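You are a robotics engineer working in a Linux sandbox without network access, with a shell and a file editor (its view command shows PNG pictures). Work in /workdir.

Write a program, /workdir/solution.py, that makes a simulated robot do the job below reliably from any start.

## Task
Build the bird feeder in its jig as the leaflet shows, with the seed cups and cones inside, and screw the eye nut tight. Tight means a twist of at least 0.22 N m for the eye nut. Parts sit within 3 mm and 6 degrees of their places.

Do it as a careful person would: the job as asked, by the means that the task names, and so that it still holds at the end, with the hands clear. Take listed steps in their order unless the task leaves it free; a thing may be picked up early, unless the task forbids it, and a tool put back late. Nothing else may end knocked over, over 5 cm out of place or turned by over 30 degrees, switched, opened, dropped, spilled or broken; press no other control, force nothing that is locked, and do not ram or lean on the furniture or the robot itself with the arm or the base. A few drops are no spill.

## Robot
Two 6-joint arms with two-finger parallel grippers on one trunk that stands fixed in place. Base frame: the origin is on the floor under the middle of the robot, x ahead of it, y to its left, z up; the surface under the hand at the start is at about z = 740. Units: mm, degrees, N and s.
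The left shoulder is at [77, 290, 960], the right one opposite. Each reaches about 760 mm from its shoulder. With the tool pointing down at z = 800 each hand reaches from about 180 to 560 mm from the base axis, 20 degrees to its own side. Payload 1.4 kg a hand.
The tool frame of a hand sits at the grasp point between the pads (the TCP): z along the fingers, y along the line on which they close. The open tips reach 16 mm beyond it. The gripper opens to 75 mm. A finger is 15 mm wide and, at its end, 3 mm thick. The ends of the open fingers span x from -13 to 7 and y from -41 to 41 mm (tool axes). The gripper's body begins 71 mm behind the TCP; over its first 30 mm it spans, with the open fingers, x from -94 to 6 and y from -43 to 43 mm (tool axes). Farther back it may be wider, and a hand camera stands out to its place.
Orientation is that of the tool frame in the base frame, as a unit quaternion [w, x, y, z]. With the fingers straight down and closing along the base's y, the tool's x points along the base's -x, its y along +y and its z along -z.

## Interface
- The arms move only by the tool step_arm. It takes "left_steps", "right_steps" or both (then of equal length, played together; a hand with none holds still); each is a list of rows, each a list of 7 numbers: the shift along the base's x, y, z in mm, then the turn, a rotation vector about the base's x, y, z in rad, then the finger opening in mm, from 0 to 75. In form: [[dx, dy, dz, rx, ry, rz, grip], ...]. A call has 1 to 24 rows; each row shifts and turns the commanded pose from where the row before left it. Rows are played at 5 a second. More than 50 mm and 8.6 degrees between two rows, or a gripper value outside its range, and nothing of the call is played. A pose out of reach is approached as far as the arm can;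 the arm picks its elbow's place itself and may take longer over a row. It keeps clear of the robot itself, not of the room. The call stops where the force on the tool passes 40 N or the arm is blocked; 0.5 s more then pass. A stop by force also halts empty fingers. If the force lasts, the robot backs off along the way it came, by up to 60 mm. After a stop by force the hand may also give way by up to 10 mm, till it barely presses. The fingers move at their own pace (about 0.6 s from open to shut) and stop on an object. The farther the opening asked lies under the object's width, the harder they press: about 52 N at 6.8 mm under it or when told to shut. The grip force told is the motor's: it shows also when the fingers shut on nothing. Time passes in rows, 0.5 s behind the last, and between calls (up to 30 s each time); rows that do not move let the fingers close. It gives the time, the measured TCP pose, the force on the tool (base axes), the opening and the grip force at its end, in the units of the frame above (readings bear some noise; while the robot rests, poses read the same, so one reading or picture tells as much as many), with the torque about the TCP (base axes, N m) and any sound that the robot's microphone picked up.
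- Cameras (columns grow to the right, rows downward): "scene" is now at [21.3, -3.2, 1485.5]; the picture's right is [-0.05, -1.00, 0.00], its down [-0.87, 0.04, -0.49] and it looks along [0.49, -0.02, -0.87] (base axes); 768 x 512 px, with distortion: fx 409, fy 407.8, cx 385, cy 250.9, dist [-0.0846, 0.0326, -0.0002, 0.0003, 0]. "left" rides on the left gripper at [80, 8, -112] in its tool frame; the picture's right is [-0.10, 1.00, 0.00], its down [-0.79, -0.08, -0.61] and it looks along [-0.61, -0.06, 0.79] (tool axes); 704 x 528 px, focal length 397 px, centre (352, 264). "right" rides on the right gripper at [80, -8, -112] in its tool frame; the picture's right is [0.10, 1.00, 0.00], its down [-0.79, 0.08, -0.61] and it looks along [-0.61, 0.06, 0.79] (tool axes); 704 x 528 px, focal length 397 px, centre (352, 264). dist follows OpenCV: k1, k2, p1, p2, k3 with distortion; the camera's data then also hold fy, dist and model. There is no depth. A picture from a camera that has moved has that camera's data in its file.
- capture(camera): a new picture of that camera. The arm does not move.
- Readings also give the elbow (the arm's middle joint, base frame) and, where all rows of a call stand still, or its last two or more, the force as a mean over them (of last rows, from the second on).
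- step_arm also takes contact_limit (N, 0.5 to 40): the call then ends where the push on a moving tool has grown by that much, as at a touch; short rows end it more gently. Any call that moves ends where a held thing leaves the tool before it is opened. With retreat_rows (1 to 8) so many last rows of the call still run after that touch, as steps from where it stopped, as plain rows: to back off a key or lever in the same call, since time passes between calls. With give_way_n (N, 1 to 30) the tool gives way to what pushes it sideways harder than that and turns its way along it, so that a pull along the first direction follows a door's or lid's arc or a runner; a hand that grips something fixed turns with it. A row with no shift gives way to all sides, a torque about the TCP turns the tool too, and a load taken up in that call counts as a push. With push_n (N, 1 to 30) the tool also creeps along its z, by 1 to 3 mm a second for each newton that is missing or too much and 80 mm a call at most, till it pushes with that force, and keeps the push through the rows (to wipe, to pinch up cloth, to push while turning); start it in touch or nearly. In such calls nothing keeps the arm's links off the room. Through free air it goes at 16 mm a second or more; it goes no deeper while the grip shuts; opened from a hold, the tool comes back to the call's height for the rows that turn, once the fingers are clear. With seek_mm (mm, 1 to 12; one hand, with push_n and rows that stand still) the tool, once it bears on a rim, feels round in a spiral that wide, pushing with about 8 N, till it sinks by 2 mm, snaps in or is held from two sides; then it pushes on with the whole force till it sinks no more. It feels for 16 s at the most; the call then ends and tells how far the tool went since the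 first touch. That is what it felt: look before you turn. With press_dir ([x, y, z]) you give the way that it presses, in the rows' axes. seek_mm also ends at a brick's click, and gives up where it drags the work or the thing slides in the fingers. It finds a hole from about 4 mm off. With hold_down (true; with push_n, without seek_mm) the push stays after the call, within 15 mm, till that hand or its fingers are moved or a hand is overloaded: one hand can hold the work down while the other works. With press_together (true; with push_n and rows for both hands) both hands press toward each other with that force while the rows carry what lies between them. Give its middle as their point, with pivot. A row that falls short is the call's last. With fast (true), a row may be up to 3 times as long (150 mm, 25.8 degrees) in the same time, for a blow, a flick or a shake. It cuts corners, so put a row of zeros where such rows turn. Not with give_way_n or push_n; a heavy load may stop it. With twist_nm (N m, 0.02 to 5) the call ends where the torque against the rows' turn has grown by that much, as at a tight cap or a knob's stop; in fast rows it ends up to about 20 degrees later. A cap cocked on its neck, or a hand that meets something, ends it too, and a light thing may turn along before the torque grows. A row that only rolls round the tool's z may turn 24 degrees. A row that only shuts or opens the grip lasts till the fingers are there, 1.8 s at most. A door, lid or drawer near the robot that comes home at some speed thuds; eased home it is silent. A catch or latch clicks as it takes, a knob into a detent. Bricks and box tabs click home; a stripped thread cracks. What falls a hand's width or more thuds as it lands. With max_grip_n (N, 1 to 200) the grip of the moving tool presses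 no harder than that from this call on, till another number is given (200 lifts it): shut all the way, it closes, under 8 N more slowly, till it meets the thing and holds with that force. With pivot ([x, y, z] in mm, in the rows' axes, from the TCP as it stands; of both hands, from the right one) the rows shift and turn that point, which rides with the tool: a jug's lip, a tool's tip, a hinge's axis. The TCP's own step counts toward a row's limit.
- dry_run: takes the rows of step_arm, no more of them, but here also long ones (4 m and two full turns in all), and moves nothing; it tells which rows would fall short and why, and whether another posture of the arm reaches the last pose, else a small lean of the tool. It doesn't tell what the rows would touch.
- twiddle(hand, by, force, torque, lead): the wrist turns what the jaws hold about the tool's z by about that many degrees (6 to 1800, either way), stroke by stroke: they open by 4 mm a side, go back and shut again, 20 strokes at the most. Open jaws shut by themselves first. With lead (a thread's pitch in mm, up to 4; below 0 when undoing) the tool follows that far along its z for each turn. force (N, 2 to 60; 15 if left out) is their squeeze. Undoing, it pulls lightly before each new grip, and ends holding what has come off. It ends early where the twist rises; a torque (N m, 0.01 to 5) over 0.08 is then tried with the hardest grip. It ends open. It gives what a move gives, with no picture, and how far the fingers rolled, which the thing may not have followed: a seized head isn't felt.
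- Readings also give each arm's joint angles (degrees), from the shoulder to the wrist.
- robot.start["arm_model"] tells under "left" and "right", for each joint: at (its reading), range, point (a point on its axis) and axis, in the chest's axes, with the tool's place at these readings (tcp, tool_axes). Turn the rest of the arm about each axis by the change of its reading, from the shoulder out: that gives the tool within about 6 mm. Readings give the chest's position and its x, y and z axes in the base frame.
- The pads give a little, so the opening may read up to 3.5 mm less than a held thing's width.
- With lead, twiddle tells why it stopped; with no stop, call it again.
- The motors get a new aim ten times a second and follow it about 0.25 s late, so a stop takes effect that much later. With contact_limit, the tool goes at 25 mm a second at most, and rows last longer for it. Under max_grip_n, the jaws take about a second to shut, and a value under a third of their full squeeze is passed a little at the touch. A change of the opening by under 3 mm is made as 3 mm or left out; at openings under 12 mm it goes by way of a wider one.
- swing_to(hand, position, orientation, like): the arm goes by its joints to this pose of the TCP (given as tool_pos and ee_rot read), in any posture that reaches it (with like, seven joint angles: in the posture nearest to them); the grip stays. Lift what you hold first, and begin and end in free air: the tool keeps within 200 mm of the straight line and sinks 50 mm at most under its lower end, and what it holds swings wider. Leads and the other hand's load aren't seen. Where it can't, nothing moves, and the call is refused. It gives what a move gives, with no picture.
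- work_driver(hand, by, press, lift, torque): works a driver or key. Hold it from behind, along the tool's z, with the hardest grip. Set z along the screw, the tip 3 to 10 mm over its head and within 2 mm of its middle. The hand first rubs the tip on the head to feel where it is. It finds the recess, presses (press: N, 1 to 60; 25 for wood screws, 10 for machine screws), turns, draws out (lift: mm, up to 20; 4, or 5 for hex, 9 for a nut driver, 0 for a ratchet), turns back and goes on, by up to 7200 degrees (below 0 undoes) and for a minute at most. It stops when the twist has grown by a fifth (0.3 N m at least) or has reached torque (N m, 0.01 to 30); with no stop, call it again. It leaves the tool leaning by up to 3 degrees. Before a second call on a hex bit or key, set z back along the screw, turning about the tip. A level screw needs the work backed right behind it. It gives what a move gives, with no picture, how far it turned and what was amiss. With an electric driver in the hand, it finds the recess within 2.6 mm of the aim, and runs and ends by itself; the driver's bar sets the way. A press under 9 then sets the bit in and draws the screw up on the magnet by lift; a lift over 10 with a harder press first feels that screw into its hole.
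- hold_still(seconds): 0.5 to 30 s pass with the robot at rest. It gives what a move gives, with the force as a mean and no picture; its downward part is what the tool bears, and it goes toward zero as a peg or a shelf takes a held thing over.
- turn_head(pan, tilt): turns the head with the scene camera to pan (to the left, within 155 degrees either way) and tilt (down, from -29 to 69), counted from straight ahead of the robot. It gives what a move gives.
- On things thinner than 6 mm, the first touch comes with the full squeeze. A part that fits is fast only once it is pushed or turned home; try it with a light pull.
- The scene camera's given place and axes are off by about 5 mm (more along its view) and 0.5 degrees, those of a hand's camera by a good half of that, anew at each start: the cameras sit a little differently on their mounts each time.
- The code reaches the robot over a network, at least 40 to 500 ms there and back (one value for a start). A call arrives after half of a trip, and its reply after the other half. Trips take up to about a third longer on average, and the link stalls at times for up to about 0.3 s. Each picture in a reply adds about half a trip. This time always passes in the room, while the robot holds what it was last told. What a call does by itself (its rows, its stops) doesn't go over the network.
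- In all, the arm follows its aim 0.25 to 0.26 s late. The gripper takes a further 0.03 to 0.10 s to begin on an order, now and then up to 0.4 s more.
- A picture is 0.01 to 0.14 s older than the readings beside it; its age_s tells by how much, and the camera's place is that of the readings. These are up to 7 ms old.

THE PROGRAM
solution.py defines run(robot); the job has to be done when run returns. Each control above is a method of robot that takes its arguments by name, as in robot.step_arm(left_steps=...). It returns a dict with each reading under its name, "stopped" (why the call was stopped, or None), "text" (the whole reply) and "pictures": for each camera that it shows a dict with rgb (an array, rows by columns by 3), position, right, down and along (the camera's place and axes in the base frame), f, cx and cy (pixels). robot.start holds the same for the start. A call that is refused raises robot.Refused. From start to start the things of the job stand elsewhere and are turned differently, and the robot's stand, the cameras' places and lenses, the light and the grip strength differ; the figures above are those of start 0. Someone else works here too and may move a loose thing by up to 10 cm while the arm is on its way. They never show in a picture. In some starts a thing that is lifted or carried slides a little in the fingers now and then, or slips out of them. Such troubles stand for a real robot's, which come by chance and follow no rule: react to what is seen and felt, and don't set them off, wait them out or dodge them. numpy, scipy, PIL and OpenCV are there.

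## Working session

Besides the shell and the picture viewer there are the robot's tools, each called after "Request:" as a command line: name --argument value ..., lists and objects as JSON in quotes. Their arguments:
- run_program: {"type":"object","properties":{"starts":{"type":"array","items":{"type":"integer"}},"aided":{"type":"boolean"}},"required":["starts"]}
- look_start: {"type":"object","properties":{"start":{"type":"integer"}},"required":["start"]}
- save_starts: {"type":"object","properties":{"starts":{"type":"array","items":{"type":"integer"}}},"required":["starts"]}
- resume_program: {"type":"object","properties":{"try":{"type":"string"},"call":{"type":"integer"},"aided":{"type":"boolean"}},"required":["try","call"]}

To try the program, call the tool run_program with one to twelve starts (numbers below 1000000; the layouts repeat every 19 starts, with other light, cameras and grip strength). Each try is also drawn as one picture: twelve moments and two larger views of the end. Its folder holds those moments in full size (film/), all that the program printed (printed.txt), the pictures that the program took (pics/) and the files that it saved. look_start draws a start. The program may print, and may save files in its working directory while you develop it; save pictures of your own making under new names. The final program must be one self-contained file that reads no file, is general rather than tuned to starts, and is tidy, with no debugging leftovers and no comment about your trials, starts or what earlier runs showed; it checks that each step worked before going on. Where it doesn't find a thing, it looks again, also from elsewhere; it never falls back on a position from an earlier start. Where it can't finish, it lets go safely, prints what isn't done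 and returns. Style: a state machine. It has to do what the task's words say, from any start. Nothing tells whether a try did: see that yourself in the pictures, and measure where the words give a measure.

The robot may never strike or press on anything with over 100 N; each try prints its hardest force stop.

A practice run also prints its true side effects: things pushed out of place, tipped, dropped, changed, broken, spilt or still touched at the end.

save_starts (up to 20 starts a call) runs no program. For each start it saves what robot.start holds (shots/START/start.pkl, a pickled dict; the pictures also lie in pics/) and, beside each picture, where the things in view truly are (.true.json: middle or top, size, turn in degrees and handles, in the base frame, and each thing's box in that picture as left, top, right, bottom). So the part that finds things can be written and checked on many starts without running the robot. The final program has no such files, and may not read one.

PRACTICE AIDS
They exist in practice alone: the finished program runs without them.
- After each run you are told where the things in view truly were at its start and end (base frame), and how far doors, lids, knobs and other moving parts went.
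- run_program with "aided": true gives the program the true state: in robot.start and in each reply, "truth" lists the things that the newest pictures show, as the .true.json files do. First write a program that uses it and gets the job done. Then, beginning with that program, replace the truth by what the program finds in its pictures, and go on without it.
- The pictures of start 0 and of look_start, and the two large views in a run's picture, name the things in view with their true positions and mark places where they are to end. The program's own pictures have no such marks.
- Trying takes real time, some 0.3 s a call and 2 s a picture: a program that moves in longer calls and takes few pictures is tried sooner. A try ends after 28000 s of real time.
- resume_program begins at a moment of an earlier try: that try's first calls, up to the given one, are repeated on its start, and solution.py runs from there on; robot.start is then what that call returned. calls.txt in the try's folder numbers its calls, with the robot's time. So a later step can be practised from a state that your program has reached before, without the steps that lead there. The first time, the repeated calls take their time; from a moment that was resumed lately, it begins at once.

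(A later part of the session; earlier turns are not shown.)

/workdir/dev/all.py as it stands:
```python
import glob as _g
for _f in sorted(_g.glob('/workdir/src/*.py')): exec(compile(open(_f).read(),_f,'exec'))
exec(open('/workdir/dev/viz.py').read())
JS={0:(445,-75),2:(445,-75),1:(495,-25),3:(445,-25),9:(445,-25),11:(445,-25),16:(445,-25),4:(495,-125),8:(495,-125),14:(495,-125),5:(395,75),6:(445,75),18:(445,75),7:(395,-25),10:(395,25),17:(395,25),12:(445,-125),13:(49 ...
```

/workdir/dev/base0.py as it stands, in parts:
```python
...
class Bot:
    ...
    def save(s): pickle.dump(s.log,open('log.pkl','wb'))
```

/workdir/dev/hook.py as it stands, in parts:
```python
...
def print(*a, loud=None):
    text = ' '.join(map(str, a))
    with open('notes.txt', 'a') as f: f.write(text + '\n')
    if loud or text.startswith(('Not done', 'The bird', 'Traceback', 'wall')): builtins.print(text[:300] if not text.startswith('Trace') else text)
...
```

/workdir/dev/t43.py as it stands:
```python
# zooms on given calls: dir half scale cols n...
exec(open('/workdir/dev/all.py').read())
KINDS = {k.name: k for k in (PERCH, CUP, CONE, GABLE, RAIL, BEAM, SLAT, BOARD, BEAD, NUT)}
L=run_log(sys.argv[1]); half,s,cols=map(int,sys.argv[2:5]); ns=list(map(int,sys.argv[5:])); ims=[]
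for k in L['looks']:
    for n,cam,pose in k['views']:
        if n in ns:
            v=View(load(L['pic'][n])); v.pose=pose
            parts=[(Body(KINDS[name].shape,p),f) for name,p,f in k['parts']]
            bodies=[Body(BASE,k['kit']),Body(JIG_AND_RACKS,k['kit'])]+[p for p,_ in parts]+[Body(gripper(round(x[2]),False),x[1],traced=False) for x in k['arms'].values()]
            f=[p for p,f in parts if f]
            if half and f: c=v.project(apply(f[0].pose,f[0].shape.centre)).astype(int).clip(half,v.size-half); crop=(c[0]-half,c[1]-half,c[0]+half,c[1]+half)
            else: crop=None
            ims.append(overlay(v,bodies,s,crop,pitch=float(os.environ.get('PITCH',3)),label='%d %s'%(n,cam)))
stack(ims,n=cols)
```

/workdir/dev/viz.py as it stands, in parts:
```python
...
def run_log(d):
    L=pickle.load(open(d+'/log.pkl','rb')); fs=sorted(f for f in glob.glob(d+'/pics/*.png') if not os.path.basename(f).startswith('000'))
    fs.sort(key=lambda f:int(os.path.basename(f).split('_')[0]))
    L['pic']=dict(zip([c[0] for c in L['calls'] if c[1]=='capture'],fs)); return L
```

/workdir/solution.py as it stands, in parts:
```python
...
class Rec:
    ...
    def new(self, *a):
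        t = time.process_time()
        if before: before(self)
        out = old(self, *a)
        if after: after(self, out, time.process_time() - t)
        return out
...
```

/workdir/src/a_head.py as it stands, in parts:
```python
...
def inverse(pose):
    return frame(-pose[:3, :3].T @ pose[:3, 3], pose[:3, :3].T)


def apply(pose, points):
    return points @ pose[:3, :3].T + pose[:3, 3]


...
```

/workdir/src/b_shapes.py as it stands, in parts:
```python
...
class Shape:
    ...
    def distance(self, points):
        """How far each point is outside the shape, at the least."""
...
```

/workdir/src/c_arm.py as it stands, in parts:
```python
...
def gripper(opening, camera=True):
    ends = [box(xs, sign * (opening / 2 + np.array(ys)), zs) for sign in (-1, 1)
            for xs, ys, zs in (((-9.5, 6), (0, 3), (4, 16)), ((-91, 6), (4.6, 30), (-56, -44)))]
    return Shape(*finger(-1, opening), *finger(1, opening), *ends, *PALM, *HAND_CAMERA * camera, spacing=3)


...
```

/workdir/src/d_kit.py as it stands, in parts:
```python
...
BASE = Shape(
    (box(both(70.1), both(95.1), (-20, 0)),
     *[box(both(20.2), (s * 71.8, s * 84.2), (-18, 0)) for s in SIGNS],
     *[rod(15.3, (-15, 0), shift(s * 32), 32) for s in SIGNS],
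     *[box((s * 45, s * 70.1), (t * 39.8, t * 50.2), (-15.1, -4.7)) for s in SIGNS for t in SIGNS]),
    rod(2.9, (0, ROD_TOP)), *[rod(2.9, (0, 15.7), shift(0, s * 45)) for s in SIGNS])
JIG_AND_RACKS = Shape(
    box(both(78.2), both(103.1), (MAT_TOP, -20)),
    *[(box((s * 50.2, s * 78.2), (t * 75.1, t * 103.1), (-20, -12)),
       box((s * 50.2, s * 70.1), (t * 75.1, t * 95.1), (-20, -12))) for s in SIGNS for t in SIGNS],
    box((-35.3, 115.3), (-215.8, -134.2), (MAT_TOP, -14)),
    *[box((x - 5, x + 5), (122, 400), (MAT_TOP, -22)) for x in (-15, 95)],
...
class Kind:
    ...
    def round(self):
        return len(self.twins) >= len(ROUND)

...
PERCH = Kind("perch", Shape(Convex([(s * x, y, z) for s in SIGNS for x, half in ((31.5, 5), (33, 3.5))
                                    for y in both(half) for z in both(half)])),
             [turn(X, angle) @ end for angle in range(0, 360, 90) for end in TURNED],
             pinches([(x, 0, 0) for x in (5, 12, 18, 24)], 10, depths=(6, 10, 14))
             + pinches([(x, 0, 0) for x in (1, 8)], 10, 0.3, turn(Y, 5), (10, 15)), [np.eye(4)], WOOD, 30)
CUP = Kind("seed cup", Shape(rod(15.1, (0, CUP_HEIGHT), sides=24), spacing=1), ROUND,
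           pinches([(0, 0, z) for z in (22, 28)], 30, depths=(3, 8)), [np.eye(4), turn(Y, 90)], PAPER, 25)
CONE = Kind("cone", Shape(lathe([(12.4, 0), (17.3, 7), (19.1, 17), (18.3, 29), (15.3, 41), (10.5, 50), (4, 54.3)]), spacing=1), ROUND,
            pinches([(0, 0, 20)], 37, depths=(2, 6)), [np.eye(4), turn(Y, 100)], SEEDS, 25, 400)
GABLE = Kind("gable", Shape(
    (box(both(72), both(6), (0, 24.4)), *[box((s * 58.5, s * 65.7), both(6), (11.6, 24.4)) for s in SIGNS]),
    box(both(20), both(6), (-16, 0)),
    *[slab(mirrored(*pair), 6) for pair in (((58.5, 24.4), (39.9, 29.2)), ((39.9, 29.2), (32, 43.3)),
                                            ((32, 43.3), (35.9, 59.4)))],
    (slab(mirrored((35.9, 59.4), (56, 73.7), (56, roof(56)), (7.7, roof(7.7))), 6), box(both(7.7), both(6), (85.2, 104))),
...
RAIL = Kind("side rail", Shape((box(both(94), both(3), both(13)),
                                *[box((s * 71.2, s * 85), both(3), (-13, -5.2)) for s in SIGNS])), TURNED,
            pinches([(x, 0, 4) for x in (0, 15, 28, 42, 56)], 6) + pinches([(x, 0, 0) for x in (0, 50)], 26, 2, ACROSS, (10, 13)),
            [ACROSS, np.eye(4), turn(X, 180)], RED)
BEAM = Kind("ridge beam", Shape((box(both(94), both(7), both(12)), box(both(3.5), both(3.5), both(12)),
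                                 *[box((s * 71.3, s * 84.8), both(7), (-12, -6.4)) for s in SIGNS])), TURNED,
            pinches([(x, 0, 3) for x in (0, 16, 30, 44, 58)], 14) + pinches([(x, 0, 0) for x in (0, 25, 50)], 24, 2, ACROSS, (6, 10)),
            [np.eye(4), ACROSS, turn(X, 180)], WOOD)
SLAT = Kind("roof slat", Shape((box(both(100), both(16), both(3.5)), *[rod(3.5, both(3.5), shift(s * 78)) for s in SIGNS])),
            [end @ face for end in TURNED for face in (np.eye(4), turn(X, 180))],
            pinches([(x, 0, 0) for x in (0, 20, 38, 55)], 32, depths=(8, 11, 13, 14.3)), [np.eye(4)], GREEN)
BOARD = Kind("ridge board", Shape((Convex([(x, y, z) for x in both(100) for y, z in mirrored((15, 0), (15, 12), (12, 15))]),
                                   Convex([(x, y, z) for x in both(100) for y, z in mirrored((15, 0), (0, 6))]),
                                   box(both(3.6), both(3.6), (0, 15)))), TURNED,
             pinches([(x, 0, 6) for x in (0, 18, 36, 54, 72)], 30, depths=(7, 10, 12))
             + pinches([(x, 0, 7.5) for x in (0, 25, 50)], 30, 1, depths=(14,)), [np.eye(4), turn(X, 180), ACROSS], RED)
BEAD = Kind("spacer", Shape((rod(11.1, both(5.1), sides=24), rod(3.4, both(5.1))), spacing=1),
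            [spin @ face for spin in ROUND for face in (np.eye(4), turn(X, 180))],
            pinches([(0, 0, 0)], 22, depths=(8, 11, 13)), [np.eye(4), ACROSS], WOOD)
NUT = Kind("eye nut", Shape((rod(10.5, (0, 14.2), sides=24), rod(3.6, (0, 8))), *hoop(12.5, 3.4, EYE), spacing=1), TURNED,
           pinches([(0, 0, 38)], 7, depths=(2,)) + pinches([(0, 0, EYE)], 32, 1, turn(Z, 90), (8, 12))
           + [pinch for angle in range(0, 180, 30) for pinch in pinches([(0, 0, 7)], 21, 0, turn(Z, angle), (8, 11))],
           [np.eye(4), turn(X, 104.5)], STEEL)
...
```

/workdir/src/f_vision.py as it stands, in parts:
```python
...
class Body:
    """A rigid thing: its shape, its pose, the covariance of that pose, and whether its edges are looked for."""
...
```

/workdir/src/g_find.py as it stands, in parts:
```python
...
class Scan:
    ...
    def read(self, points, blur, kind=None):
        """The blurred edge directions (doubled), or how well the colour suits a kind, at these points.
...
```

View /workdir/pics/z.png

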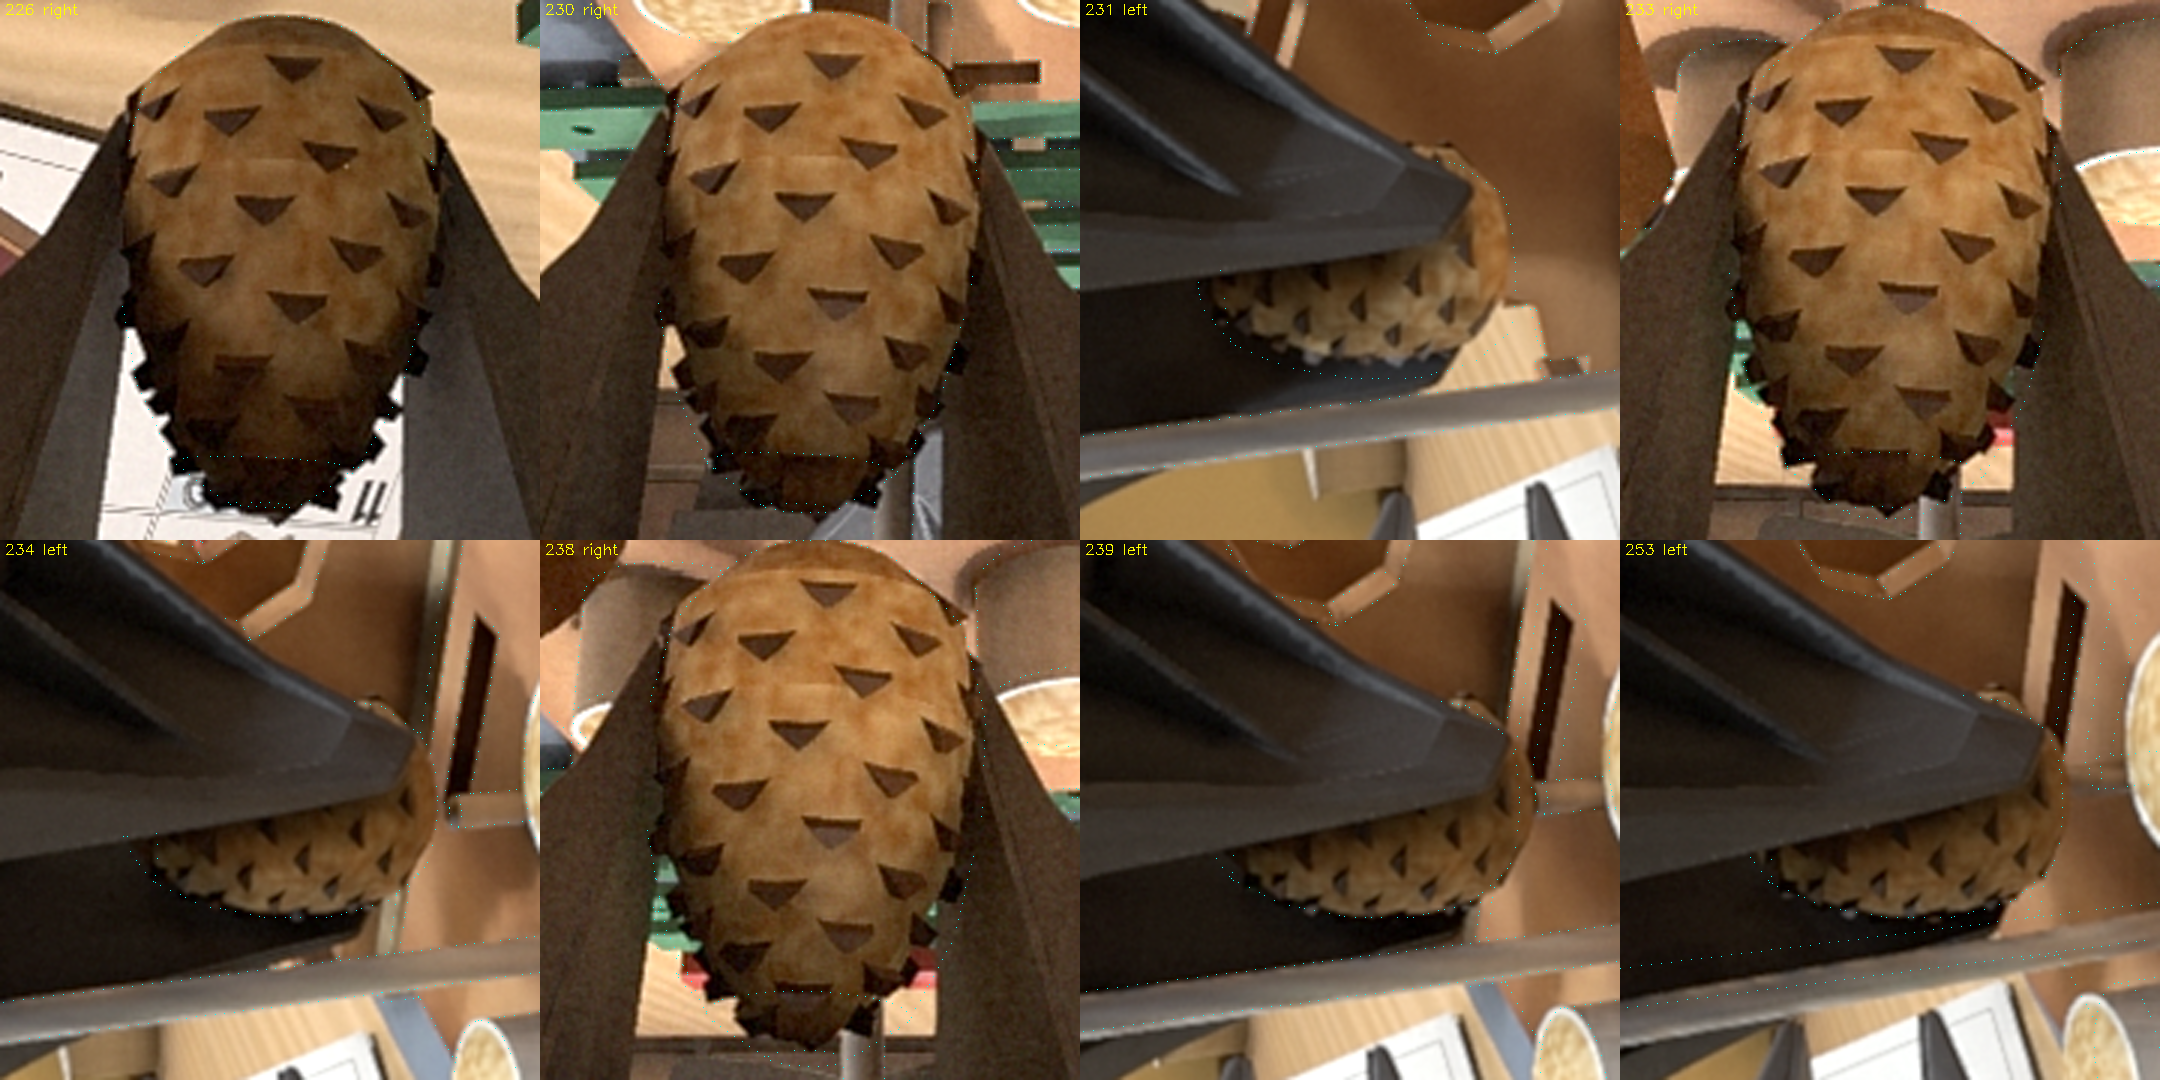

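```bash
cd /workdir; grep -n "def gripper" -B22 -A28 src/c_arm.py src/b_shapes.py | cut -d- -f2- | cut -c1-170; cat > dev/t63.py <<'E'
# nearest things to each hand piece at logged looks: dir n...
exec(open('/workdir/dev/all.py').read())
KINDS = {k.name: k for k in (PERCH, CUP, CONE, GABLE, RAIL, BEAM, SLAT, BOARD, BEAD, NUT)}
L=run_log(sys.argv[1]); ns=list(map(int,sys.argv[2:]))
for k in L['looks']:
    if k['views'][0][0] in ns:
        hand=k['views'][0][1]; q,pose,w=k['arms'][hand][:3]; g=gripper(round(w))
        print(k['views'][0][:2],'tool in kit',(inverse(k['kit'])@pose).round(2)[:3].tolist(),'q',q.round())
        bodies=[('base',Body(BASE,k['kit'])),('jig',Body(JIG_AND_RACKS,k['kit']))]+[(n,Body(KINDS[n].shape,p)) for n,p,f in k['parts'] if not f]
        for h,x in k['arms'].items():
            if h!=hand: bodies.append(('other',Body(gripper(round(x[2])),x[1])))
        out=[]
        for n,b in bodies:
            P=apply(inverse(pose)@b.pose,b.shape.skin); d=g.distance(P); i=d.argmin(); out.append((d[i].round(1),n,'tool',P[i].round(),'kit',apply(inverse(k['kit'])@pose,P[i]).round()))
        for o in sorted(out,key=lambda o:o[0])[:3]: print('   ',*o)
E
python3 dev/t63.py runs/026_start129 233 238 245 252
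```

```text
83-
84-def picture_pose(picture):
85-    axes = Rotation.from_matrix(np.array([picture[k] for k in ("right", "down", "along")]).T).as_matrix()
86-    return frame(picture["position"], axes)
87-
88-
89-FINGER = ((16.1, -2.7, 5.1, 0.1, 2.6), (14.1, -6.0, 5.6, 0, 3.0), (-2.1, -20.9, 5.7, 0.2, 5.8), (-11.9, -30.0, 5.8, 0.9, 7.6),
90-          (-26.0, -42.2, 5.8, 1.7, 13.4), (-34.5, -52.9, 5.9, 2.8, 19.5), (-44.2, -66.6, 5.9, 4.6, 28.6))
91-
92-
93-def finger(sign, opening):
94-    """The pieces of one finger, from its cross-sections: z, back, front, inner face, outer face."""
95-    return [Convex([(x, sign * (opening / 2 + y), z) for z, back, front, *faces in pair for x in (back, front) for y in faces])
96-            for pair in zip(FINGER, FINGER[1:])]
97-
98-
99-PALM = [box((-97, 9), both(48), (-104, -68)), box((-94, 6), both(45), (-68, -56)), rod(32, (-200, -104), shift(-44), 10)]
100-HAND_CAMERA = [box((-20, 80), both(14), (-129, -114)),
101-               Convex(apply(shift(80, 0, -112) @ turn(Y, -38), box(both(14), both(23), (-24, 2)).corners))]
102-
103-
104-@lru_cache(None)
src/c_arm.py:105:def gripper(opening, camera=True):
106-    ends = [box(xs, sign * (opening / 2 + np.array(ys)), zs) for sign in (-1, 1)
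107-            for xs, ys, zs in (((-9.5, 6), (0, 3), (4, 16)), ((-91, 6), (4.6, 30), (-56, -44)))]
108-    return Shape(*finger(-1, opening), *finger(1, opening), *ends, *PALM, *HAND_CAMERA * camera, spacing=3)
109-
110-
111-BALLS = ([(1, (0, 0, z), 45) for z in (90, 150, 210)] + [(2, (0, 0, 0), 60)]
112-         + [(2, (-58 * (1 - k), 0, 14 + 238 * k), 44) for k in np.linspace(0, 1, 7)]
113-         + [(3, (0, 0, 50), 42), (3, (-55, 0, WRIST_LINK), 42), (4, (0, 0, 0), 40)])
114-BALL_LINKS, BALL_PLACES, BALL_RADII = (np.array(column) for column in zip(*BALLS))
115-ROBOT_STAND, ROUND_STAND = (
116-    Shape(box((-70, 166 + pad), both(425 + pad), (760, 860 + pad / 2)), rod(45 + pad, (860, 1560), shift(-40)),
117-          *[rod(50 + pad, (860, 1010), shift(*arm_base(hand)[:2])) for hand in HANDS]) for pad in (0, 14))
118-
119-
120-def ball_centres(hand, q):
121-    """The middles of the balls that stand for the arm's links."""
122-    frames = joint_frames(hand, q)[BALL_LINKS]
123-    return np.einsum("nij,nj->ni", frames[:, :3, :3], BALL_PLACES) + frames[:, :3, 3]
(233, 'right') tool in kit [[-0.22, -0.96, 0.14, -0.33], [-0.79, 0.26, 0.56, -48.58], [-0.57, 0.01, -0.82, 44.42]] q [ 16.  39.  92.  29.  60. -51.]
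    0.4 base tool [-94.  16. -56.] kit [ -3.  -1. 144.]
    1.5 gable tool [ 101.  -25. -115.] kit [ -16. -198.   80.]
    17.8 seed cup tool [-7. 37. 34.] kit [-30. -15.  21.]
(238, 'right') tool in kit [[-0.23, -0.97, 0.12, 0.47], [-0.79, 0.25, 0.55, -42.31], [-0.56, 0.03, -0.83, 44.01]] q [ 17.  40.  89.  32.  61. -51.]
    -5.2 base tool [-89.  16. -62.] kit [ -2.  -2. 146.]
    3.2 gable tool [ 106.  -23. -118.] kit [ -15. -198.   81.]
    14.7 seed cup tool [-2. 35. 31.] kit [-30. -15.  21.]
(245, 'right') tool in kit [[-0.22, -0.97, 0.09, 0.21], [-0.81, 0.23, 0.54, -35.93], [-0.55, 0.05, -0.84, 49.6]] q [ 18.  42.  85.  36.  61. -52.]
    -6.0 base tool [-80.  10. -62.] kit [  2.  -2. 146.]
    12.4 gable tool [ 116.  -25. -115.] kit [ -11. -198.   81.]
    14.6 gable tool [ 89. -12. -84.] kit [ -15. -156.   71.]
(252, 'right') tool in kit [[-0.22, -0.97, 0.09, 0.86], [-0.81, 0.24, 0.54, -36.37], [-0.55, 0.04, -0.84, 48.67]] q [ 18.  42.  85.  35.  62. -51.]
    -5.4 base tool [-80.  11. -61.] kit [  2.  -2. 144.]
    11.6 gable tool [ 115.  -25. -116.] kit [ -11. -198.   81.]
    14.6 gable tool [ 88. -11. -85.] kit [ -15. -156.   71.]
```

```bash
cd /workdir; awk '/take cone \[109/,/fit cone \[120/' runs/026_start129/printed.txt | cut -c1-200; grep -n "class Part" -A48 src/*.py | cut -d- -f3- | cut -c1-170; for s in 126 134 135 120; do echo == $s; grep -n -B7 -A3 "Trouble" runs/026_start$s/printed.txt | cut -c1-170; done
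```

```text
   == take cone [109  83 -31] for 6 call 212 cost 7.1 right g [ 4.9  0.  23.8] z [ 0.6  0.  -0.8] [ 0.5  0.5 -0.8] stop 0 sl 28 RELAY 4s
      look r#214 d1.6/0.4 | [ 0.1 -0.  -0.   0.1  0.1  0. ] s0.57
      look r#219 d0.9/0.1 | [ 0.6  0.4 -0.2  0.3 -0.2  4.6] s0.59
      look r#221 d1.4/0.2 | [ 5.5 -0.3 -0.1 -0.1  0.4  6.6] s0.46
   shut [ 0.4 -0.6  0.5  0.1 -0.2  0. ] 34.6 37 [-3.3 -2.1  1.2]
      look r#226 d1.4/0.3 | [-0.1 -1.6  0.  -0.1 -0.2 -0.2] s0.54
   -- fit cone [120  83   4] for 6 call 226 cost 8.3 right g [ 4.5  2.5 24. ] z [ 0.6  0.2 -0.8] [ 0.2  0.6 -0.8] stop 0 sl 49  0s
src/g_find.py:6:class Part(Body):
    """A part of the kit.

    It is free after the travel against the way; it has a seat once it is in, and a holder while it is carried.
    """
    kind: Kind = None
    travel: float = 0.0
    way: tuple = (0, 0, -1)
    seat: Seat = None
    holder: Arm = None
    in_hand: np.ndarray = None
    gripped: np.ndarray = None
    width: float = 0.0

    def grip(self, arm, in_hand):
        self.holder, self.width, self.traced, self.in_hand, self.gripped = arm, arm.width, False, in_hand, in_hand

    def turn_round(self, flip):
        self.pose = self.pose @ flip
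        if self.holder:
            self.in_hand, self.gripped = self.in_hand @ flip, self.gripped @ flip

    def expect_in_hand(self, tool):
        """Sets where the part is to be expected in the tool; it can slide along the pads and pivot on them, and little else."""
        strayed = twist_between(np.eye(4), self.in_hand @ inverse(self.gripped))
        self.pose = tool @ nudged(np.eye(4), strayed * (1, 0.5, 1, 0.5, 1, 0.5)) @ self.gripped
        rows = lever(self.pose[:3, 3] - tool[:3, 3]) @ np.kron(np.eye(2), tool[:3, :3])
        self.cov = rows @ spread((1.4, 0.45, 1.4), (0.9, 2, 0.9)) @ rows.T


def likeness(features, tones):
    return np.max([np.exp(-0.5 * (((features - np.float32(mean)) / np.float32(size)) ** 2).sum(-1)) for mean, size in tones], axis=0)


def tone_features(view):
    logs = np.log(cv2.GaussianBlur(np.float32(view.rgb), (0, 0), 0.8) + 8)
    light = logs.mean(2)
    busy = cv2.GaussianBlur(abs(light - cv2.GaussianBlur(light, (0, 0), 2)), (0, 0), 2)
    return np.dstack([logs[..., 0] - logs[..., 1], logs[..., 1] - logs[..., 2], busy])


class Scan:
    """What a located picture shows besides the bodies that are known."""

    def __init__(self, view, tint):
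        self.view, self.bodies = view, []
        features = tone_features(view) - tint
        plain = 0.7 * likeness(features, BACKGROUND) + 0.16
        self.suits = {tones: np.int8(60 * np.log((likeness(features, tones) + 0.1) / plain)) for tones in TONES}
== 126
52-   hover [ -9.7  -6.2 -54.2] tilt [ 3.6 -5.3  0.1] F [ 1.4 -1.9 -1.6]
53-   rub   [-11.3  -8.3 -45.5] tilt [ 3.  -5.5 -0.6] F [ 0.2  0.5 -0.3]
54-   down  [-11.4  -7.6 -46. ] tilt [ 3.  -5.7 -0.4] F [-0.9  0.2 -1.3]
55-      look l#119 d3.0/0.7 r#120 d0.6/0.1 | [-3.2  0.3 -2.2  0.2  0.5 -0.4] s0.54
56-   hover [-12.7  -8.6 -58.5] tilt [ 4.2 -6.1  0. ] F [ 2.9 -1.4 -1.1]
57-   rub   [-12.2  -5.5 -49.6] tilt [ 3.1 -5.6 -0.3] F [-1.5  1.9  0.8]
58-   down  [-10.3  -3.9 -41.6] tilt [ 2.5 -4.8 -0.5] F [ 1.6 -1.1 -1.6]
59:Trouble: the seed cup did not go in.
60-   -- set_down seed cup [25 34 39] for 4 call 127 cost 8.1 left g [-1.7  2.9 41.5] z [-0.2 -0.8 -0.5] [-0.  -0.8 -0.5] stop 0 sl 57 RELAY 13s
61-      look l#130 d8.7/1.2 | [ 8.8 -7.9  2.9 -5.5 -0.5  0.5] s0.75
62-      look l#132 d4.0/0.5 | [ 4.6  0.5  1.9 -2.1  0.1  0.5] s0.78
--
120-      look r#239 d1.1/0.3 l#240 d0.6/0.1 | [-1.2 -0.5  0.1  0.2  0.6 -0. ] s0.56
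121-   END   [-0.1 -0.3  0. ] tilt [-0.3  0.2  0. ] F [-2.5 -0.1 -0.4]
122-Put in: cone.
123-   == take cone [-213   42  -39] for 7 call 241 cost 2.2 right g [ 1.3  0.  26. ] z [-0.  0. -1.] [ 0. -0. -1.] stop 0 sl 29  1s
124-      look r#243 d0.5/0.2 | [-0.3 -0.6  0.   0.1 -0.1 -0. ] s0.59
125-      look r#247 d1.1/0.2 | [-0.4 -0.1 -0.   0.  -0.2 -0. ] s0.55
126-      look r#249 d0.7/0.2 | [0. 0. 0. 0. 0. 0.] s0.35
127:Trouble: the cone is not seen where it should be.
128-      look l#256 d1.0/0.2
129-      look l#258 d0.7/0.2
130-      look r#260 d0.9/0.2
== 134
37-   push 0 [-0.3  0.1  0.1] tilt [ 0.  -0.2 -0. ] F [-0.7  0.9  0.8]
38-   home  [0.4 0.5 1.6] tilt [-0.1  0.1 -0.2] F [-0.8  0.1  3.6]
39-      look l#82 d0.9/0.2 | [-0.2 -1.2  1.2 -0.4  0.4  0. ] s0.91
40-   END   [ 0.1 -0.3 -0.1] tilt [ 0.1  0.2 -0. ] F [ 0.1 -1.  -1.4]
41-Put in: seed cup.
42-   == take cone [-154   78  -28] for 6 call 83 cost 3.4 right g [ 2.3  0.  25.7] z [ 0.   0.1 -1. ] [ 0.1 -0.2 -1. ] stop 0 sl 16  1s
43-      look r#86 d1.9/0.2 | [0. 0. 0. 0. 0. 0.] s0.24
44:Trouble: the cone is not seen where it should be.
45-      look l#94 d0.7/0.3
46-      look l#96 d0.6/0.1
47-      look r#98 d0.7/0.2
--
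49-   survey [('board', 5.7, -19, 452, -34, 3), ('pacer', 5.4, -46, -392, -25, 1), (' beam', 3.6, 41, -358, -8, 1), ('cone', 3.3, -66, -187, -31, 2), ('e nut', 3.2, 26, -
50-   == take cone [-157  -13  -29] for 6 call 100 cost 5.0 right g [-2.3  0.  25.7] z [ 0.2 -0.  -1. ] [ 0.1 -0.2 -1. ] stop 0 sl 16  1s
51-      look r#102 d0.3/0.2 | [-0.2 -0.1 -0.   0.  -0.1  0. ] s0.56
52-      look r#105 d0.6/0.1 | [ 0.  -0.  -0.  -0.  -0.1 -0. ] s0.50
53-      look r#107 d0.7/0.1 | [ 0.4  0.2  0.  -0.1  0.1 -0. ] s0.47
54-   shut [-0.2  1.6 -1.  -0.5 -0.1  0. ] 34.9 37 [ 1.  -0.1  0.4]
55-      look r#111 d0.8/0.1 | [ 0.5 -0.4  0.1 -0.  -0.   0. ] s0.40
56:Trouble: the cone is not seen where it should be.
57-   -- set_down cone [-156  -16    3] for 6 call 112 cost 3.7 right g [ 0.9 -2.1 25.3] z [ 0.1 -0.  -1. ] [ 0.2 -0.  -1. ] stop 0 sl 53  1s
58-      look r#114 d0.5/0.2 | [-0.5  0.4 -0.9 -0.   0.3  0.1] s0.49
59-      look r#116 d0.9/0.1 | [ 0.3 -0.   0.2  0.1  0.4  0. ] s0.49
== 135
4-      look r#24 d2.3/0.2
5-      look l#26 d1.9/0.4
6-      look r#28 d2.0/0.2
7-   survey [('board', 5.8, 40, 437, -28, 7), (' beam', 4.0, 41, -358, -8, 0), ('pacer', 3.0, -55, -406, -25, 0), ('e nut', 2.9, 34, -425, -27, 105), ('cone', 2.8, -183, 
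8-   == take seed cup [-174  461  -39] for 4 call 28 cost 6.8 left g [ 1.9  0.  35.8] z [-0.2  0.2 -0.9] [-0.1 -0.3 -0.9] stop 0 sl 7  1s
9-      look l#30 d1.8/0.2 | [ 0.1 -0.7  0.1  0.2 -0.2 -0. ] s0.86
10-      look l#33 d0.5/0.2 | [0. 0. 0. 0. 0. 0.] s0.26
11:Trouble: the seed cup is not seen where it should be.
12-      look l#41 d0.7/0.2
13-      look l#43 d0.4/0.1
14-      look r#45 d0.2/0.1
== 120
```

```bash
cd /workdir; sed -n 8,45p runs/026_start126/printed.txt | cut -c1-170; sed -n 15,19p runs/026_start135/printed.txt | cut -c1-400;  python3 dev/t43.py runs/026_start129 110 2 4 214 219 221 226; cp pics/z.png pics/z1.png;  python3 dev/t43.py runs/026_start126 110 2 4 243 247 249; cp pics/z.png pics/z2.png; python3 dev/t43.py runs/026_start134 110 2 4 102 105 107 111; python3 - <<'E'
from PIL import Image
a=[Image.open(f'/workdir/pics/{n}.png') for n in ('z1','z2','z')]
W=max(i.width for i in a); im=Image.new('RGB',(W,sum(i.height for i in a))); y=0
for i in a: im.paste(i,(0,y)); y+=i.height
im.save('/workdir/pics/z.png')
E
```

```text
      look l#28 d1.7/0.3 | [-0.4 -1.2  0.1  0.1 -0.1  0.2] s0.84
      look l#31 d1.2/0.1 | [ 3.7 -0.6 -0.3  0.8 -1.   0.4] s0.69
      look l#33 d1.8/0.3 | [ 2.8  1.8 -1.2 -0.1 -0.1 -0.8] s0.61
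   shut [-0.2 -0.1  0.6  0.1  0.2  0.1] 28.8 30 [-0.5 -0.8  0.1]
      look l#37 d0.7/0.0 | [-0.4 -0.3 -0.4 -0.1  0.4  0.1] s0.68
   -- fit seed cup [-135  472   -8] for 4 call 37 cost 8.2 left g [-3.1  5.6 31.5] z [ 0.5  0.7 -0.5] [-0.2 -0.8 -0.5] stop 0 sl 12  0s
      look l#41 d11.5/0.5 r#42 d2.0/0.2 | [-7.9 10.8 -3.9 -0.5  0.4 -0.2] s0.69
      look l#44 d3.6/0.9 r#45 d0.6/0.1 | [-4.9  1.1 -1.4 -2.1  0.8 -0.9] s0.55
   hover [-12.5  -7.7 -61.7] tilt [ 4.4 -6.7 -0. ] F [ 2.6 -2.2 -1.2]
   down  [-13.6  -6.6 -54.2] tilt [ 3.8 -6.7 -0.3] F [ 0.7 -0.5 -1. ]
      look l#49 d3.1/0.3 r#50 d1.0/0.1 | [ 0.3  2.6  2.5  1.1 -0.5 -0. ] s0.72
   hover [-10.2  -8.3 -55.7] tilt [ 3.9 -6.   0.1] F [ 0.8 -1.8 -0.9]
   rub   [ -9.4  -7.2 -46.5] tilt [ 2.9 -5.4 -0.3] F [ 0.8  0.7 -1.5]
   down  [-12.1  -7.  -48.7] tilt [ 3.2 -6.  -0.3] F [-1.1  0.5  0.3]
      look l#57 d2.9/0.7 r#58 d1.1/0.1 | [ 1.5  3.3  4.2  1.7 -0.   0. ] s0.48
   hover [ -1.3  -1.  -26.8] tilt [ 1.3 -1.5  0.2] F [ 0.2  0.  -1.9]
   rub   [ -3.6  -0.2 -21.9] tilt [ 0.3 -1.5 -0.7] F [ 0.9 -1.1 -1.1]
   down  [ -4.8  -2.4 -23. ] tilt [ 1.4 -2.  -0.1] F [-0.1  0.9  0.1]
      look l#65 d5.3/0.7 r#66 d1.3/0.1 | [ 1.2 -6.1  2.1 -3.4  0.1 -0.2] s0.57
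   hover [-11.   -6.  -47.5] tilt [ 3.5 -4.8 -0.1] F [ 0.5  0.8 -1.3]
   down  [ -9.8  -3.5 -40.9] tilt [ 2.2 -4.7 -0.5] F [ 1.4 -1.5 -0.8]
      look l#70 d1.8/0.5 r#71 d1.1/0.0 | [-0.1  1.6 -2.6  1.6 -0.1  0.2] s0.74
   hover [-12.   -9.  -52.9] tilt [ 3.4 -5.5  0.1] F [-0.8  0.3  0.6]
   rub   [-10.7  -3.  -33.9] tilt [ 1.6 -3.9 -1.1] F [-1.4  1.1  0.9]
   down  [-11.9  -4.4 -37.7] tilt [ 2.2 -4.9 -0.5] F [-2.4  1.9  0.1]
      look l#77 d5.6/0.9 r#78 d0.9/0.0 | [-5.4 -3.6 -2.6 -0.2  0.2 -0.7] s0.48
   hover [ -9.5  -5.  -50.1] tilt [ 3.3 -4.9 -0. ] F [ 0.4 -1.  -0.4]
   rub   [-10.1  -4.1 -37.6] tilt [ 1.7 -4.2 -1.3] F [ 1.3 -1.3 -1.5]
   down  [ -8.5  -3.9 -38.1] tilt [ 2.  -4.5 -0.3] F [ 2.4 -1.5 -1.3]
      look l#84 d1.4/0.5 r#85 d0.9/0.1 | [-1.6  0.4 -0.2 -0.9  0.7 -0.2] s0.52
   hover [-11.8  -7.1 -60. ] tilt [ 4.2 -5.9 -0.2] F [ 1.3 -1.7 -0.6]
   down  [-11.1  -6.6 -49. ] tilt [ 3.4 -5.9 -0.1] F [ 1.2 -1.7 -0.7]
      look l#90 d2.4/0.7 r#91 d0.9/0.1 | [-2.1  2.7 -4.7  0.5  0.2 -0.6] s0.59
   hover [-13.7  -9.6 -62.2] tilt [ 4.5 -6.8  0. ] F [-2.1  0.6  0.3]
   rub   [-16.2  -9.2 -59.4] tilt [ 4.2 -7.3 -0.2] F [-1.8  0.8  1.5]
   down  [-11.1  -5.7 -45.6] tilt [ 3.  -5.5 -0.3] F [ 2.3 -1.4 -0.2]
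      look l#97 d3.8/0.9 r#98 d0.7/0.1 | [ 1.1  1.1 -3.5 -0.5  0.9  0.4] s0.55
   hover [-11.   -9.9 -66. ] tilt [ 4.7 -6.4  0.2] F [ 1.9 -1.1 -1.2]
      look r#47 d0.2/0.0
   survey [('board', 5.8, 40, 437, -28, 7), (' beam', 4.0, 41, -358, -8, 0), ('pacer', 3.0, -55, -406, -25, 0), ('e nut', 2.9, 34, -425, -27, 105), ('cone', 2.8, -183, 83, -29, 2), ('cone', 2.8, -161, -105, -30, 1), ('d cup', 3.7, -89, 468, -23, 92), ('d cup', 2.0, -110, 513, -39, 2)] missing [] 1s
   == take seed cup [-110  513  -39] for 4 call 47 cost 9.1 left g [-3.2  0.  35.4] z [-0.2  0.4 -0.9] [-0.1 -0.5 -0.9] stop 0 sl 8  0s
      look l#49 d1.3/0.2 | [-0.3 -1.3  0.1  0.3 -0.  -0. ] s0.73
      look l#52 d0.7/0.3 | [0.1 0.3 0.3 0.  0.  0. ] s0.93
```

View /workdir/pics/z.png

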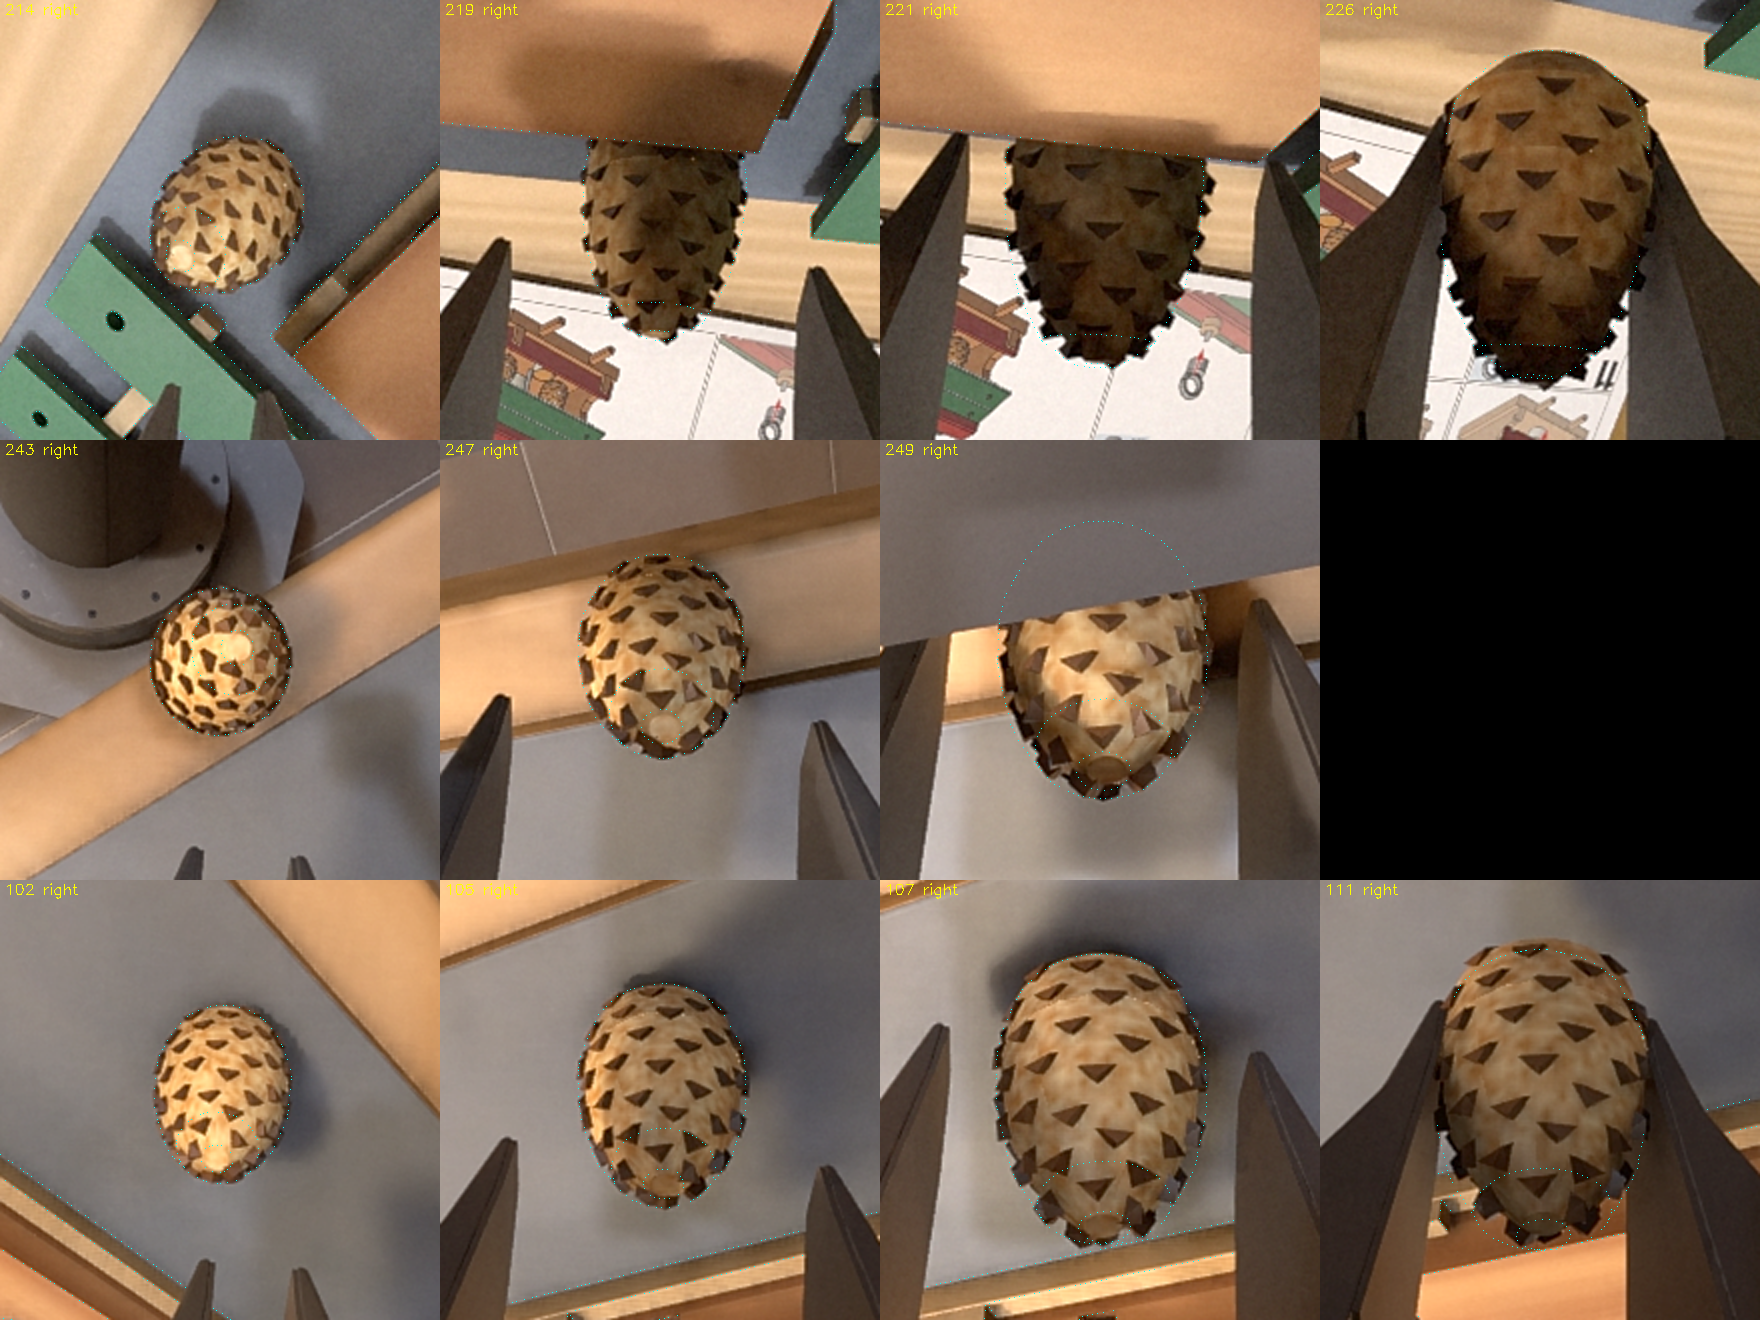

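```bash
cd /workdir; python3 - <<'E'
exec(open('/workdir/dev/all.py').read())
np.set_printoptions(precision=1,suppress=True,linewidth=200)
L=run_log('runs/026_start126')
for n,name,k,r in L['calls']:
    if 38<=n<=56 and name=='step_arm':
        h=[x for x in k if x.endswith('_steps')][0][:-6]; S=np.array(k[h+'_steps'])
        print(n,h,len(S),'sum',S[:,:3].sum(0),np.degrees(S[:,3:6].sum(0)),'t',r['time_s'],r[h+'_tool_pos'],r[h+'_joint angles'],r[h+'_wrist_force'],r['text'][:0], [l for l in r['text'].split('\n') if ':' not in l][:2])
print([r['text'] for n,name,k,r in L['calls'] if n==46][0][:600])
E
python3 dev/t63.py runs/026_start126 41 44 49;  python3 dev/t43.py runs/026_start126 0 1 3 31 33 37 41 42 45
```

```text
38 left 24 sum [ 192.7 -343.9   72.7] [ -22.3   72.5 -106.5] t 70.4 [496.6, 8.7, 871.5] [30.8, 54.7, 0.0, 49.3, 59.4, 71.2, -40.4] [-3.7, 2.1, -0.1]  []
39 left 9 sum [ -6.2 -97.6 -18.7] [-32.3  -0.1 -28.9] t 72.9 [493.0, -91.9, 852.4] [31.0, 72.2, 0.0, 29.4, 59.0, 35.3, -64.9] [0.9, 0.3, -0.3]  []
40 right 14 sum [194.7 -83.2   8.2] [ 26.5 -15.4 -39.9] t 76.9 [439.9, -187.0, 877.2] [0.8, 19.0, 0.0, 117.7, 13.0, 52.0, 8.8] [-1.7, 0.1, -0.5]  []
43 left 12 sum [ 11.5 -40.8 -15.6] [-1.7 -5.1  1. ] t 81.3 [500.5, -133.1, 832.0] [34.2, 80.4, 0.0, 19.0, 52.8, 36.9, -60.1] [0.9, -0.9, -0.9]  []
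46 left 19 sum [ 6.8 -3.1 22.8] [-0.3 -3.7  0.4] t 87.0 [508.3, -136.3, 854.4] [34.7, 77.4, 0.0, 20.0, 51.7, 39.5, -60.3] [2.6, -2.2, -1.2]  []
47 left 18 sum [ 0.1  0.2 -8. ] [0.6 0.1 0.3] t 91.3 [509.2, -135.4, 846.0] [34.7, 78.6, 0.0, 19.1, 51.9, 40.0, -60.3] [0.7, -0.5, -1.0]  []
48 left 13 sum [-0.  -1.8 12.6] [-1.1 -0.5 -0.3] t 94.7 [512.2, -139.3, 864.0] [34.6, 77.7, 0.0, 18.0, 51.8, 39.4, -60.1] [-1.0, 1.1, 0.8]  []
51 left 24 sum [-2.1 -1.1 -9.6] [-0.3  1.7  0.3] t 101.2 [509.9, -141.5, 855.1] [34.7, 78.7, 0.0, 18.1, 50.8, 38.2, -59.5] [0.6, -0.5, -0.3]  []
52 left 6 sum [-1.   1.2 -1. ] [-0.2  0.3 -0.4] t 103.1 [506.1, -138.4, 848.9] [34.6, 78.1, 0.0, 20.4, 50.7, 38.2, -59.7] [0.8, -1.8, -0.9]  []
53 left 24 sum [ 2.2 -1.  -3.3] [ 0.8 -0.4  1.1] t 108.8 [508.1, -139.7, 851.3] [34.8, 78.0, 0.0, 19.9, 50.6, 39.2, -59.4] [0.8, 0.2, -0.4]  []
54 left 20 sum [-1.   2.  -6.8] [0.5 0.9 0.4] t 113.5 [505.8, -137.1, 838.8] [34.7, 79.0, 0.0, 20.3, 50.6, 39.0, -59.2] [0.8, 0.7, -1.5]  []
55 left 13 sum [-0.7  1.7 -1.5] [-0.6  0.2 -0.8] t 116.9 [509.5, -135.8, 841.0] [34.4, 80.7, 0.0, 16.5, 52.4, 38.9, -59.6] [-1.1, 0.5, 0.3]  []
56 left 13 sum [ 1.4 -0.9 13.5] [-1.2 -0.6 -0.2] t 120.2 [512.6, -139.7, 860.6] [34.4, 79.4, 0.0, 15.8, 52.1, 38.1, -59.5] [-0.3, 0.8, -0.4]  []
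time_s: 87.0
left_tool_pos: [508.3, -136.3, 854.4]
left_ee_rot: [0.326, 0.719, 0.506, -0.348]
left_wrist_force: [2.6, -2.2, -1.2]
left_moment: [0.02, 0.01, -0.05]
left_grip_width: 28.8
left_grasp_force: 21.8
left_joint angles: [34.7, 77.4, 0.0, 20.0, 51.7, 39.5, -60.3]
left_elbow: [287.8, 142.2, 1018.1]
right_tool_pos: [440.8, -186.9, 877.1]
right_ee_rot: [0.221, -0.021, 0.916, 0.334]
right_wrist_force: [-0.8, 0.1, 0.7]
right_moment: [-0.03, -0.02, 0.02]
right_grip_width: 14.0
right_grasp_force: 0.0
right_joint angles: [0.8, 19.1, 0.0, 117.6, 12.8, 52.0, 8.9]
right_elbow: [165.9, -299.1, 1208.
(41, 'left') tool in kit [[0.13, 0.96, -0.24, 30.06], [0.51, -0.27, -0.82, 40.62], [-0.85, -0.02, -0.53, 74.81]] q [ 31.  73.  29.  60.  35. -65.]
    19.3 base tool [-29. -19.  34.] kit [ 0.  3. 82.]
    57.0 other tool [-66. -11.  69.] kit [ -5. -47.  95.]
    58.2 roof slat tool [ 187.   -6. -132.] kit [ 80. 246. -15.]
(44, 'left') tool in kit [[0.19, 0.96, -0.21, 32.7], [0.47, -0.28, -0.84, 0.04], [-0.86, 0.06, -0.51, 55.68]] q [ 34.  82.  16.  55.  37. -60.]
    2.7 base tool [-83. -27. -41.] kit [  0.   3. 146.]
    34.4 roof slat tool [ 154.  -55. -128.] kit [ 36. 196. -15.]
    38.9 other tool [-67. -10.  23.] kit [  5. -48. 101.]
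(49, 'left') tool in kit [[0.26, 0.95, -0.15, 45.2], [0.46, -0.26, -0.85, -5.03], [-0.85, 0.15, -0.51, 90.05]] q [ 35.  80.  14.  54.  39. -60.]
    5.9 base tool [-52. -35. -26.] kit [  2.   2. 141.]
    27.1 other tool [-37. -33.  41.] kit [ -2. -49.  95.]
    59.1 roof slat tool [ 188.  -82. -131.] kit [ 35. 214. -15.]
```

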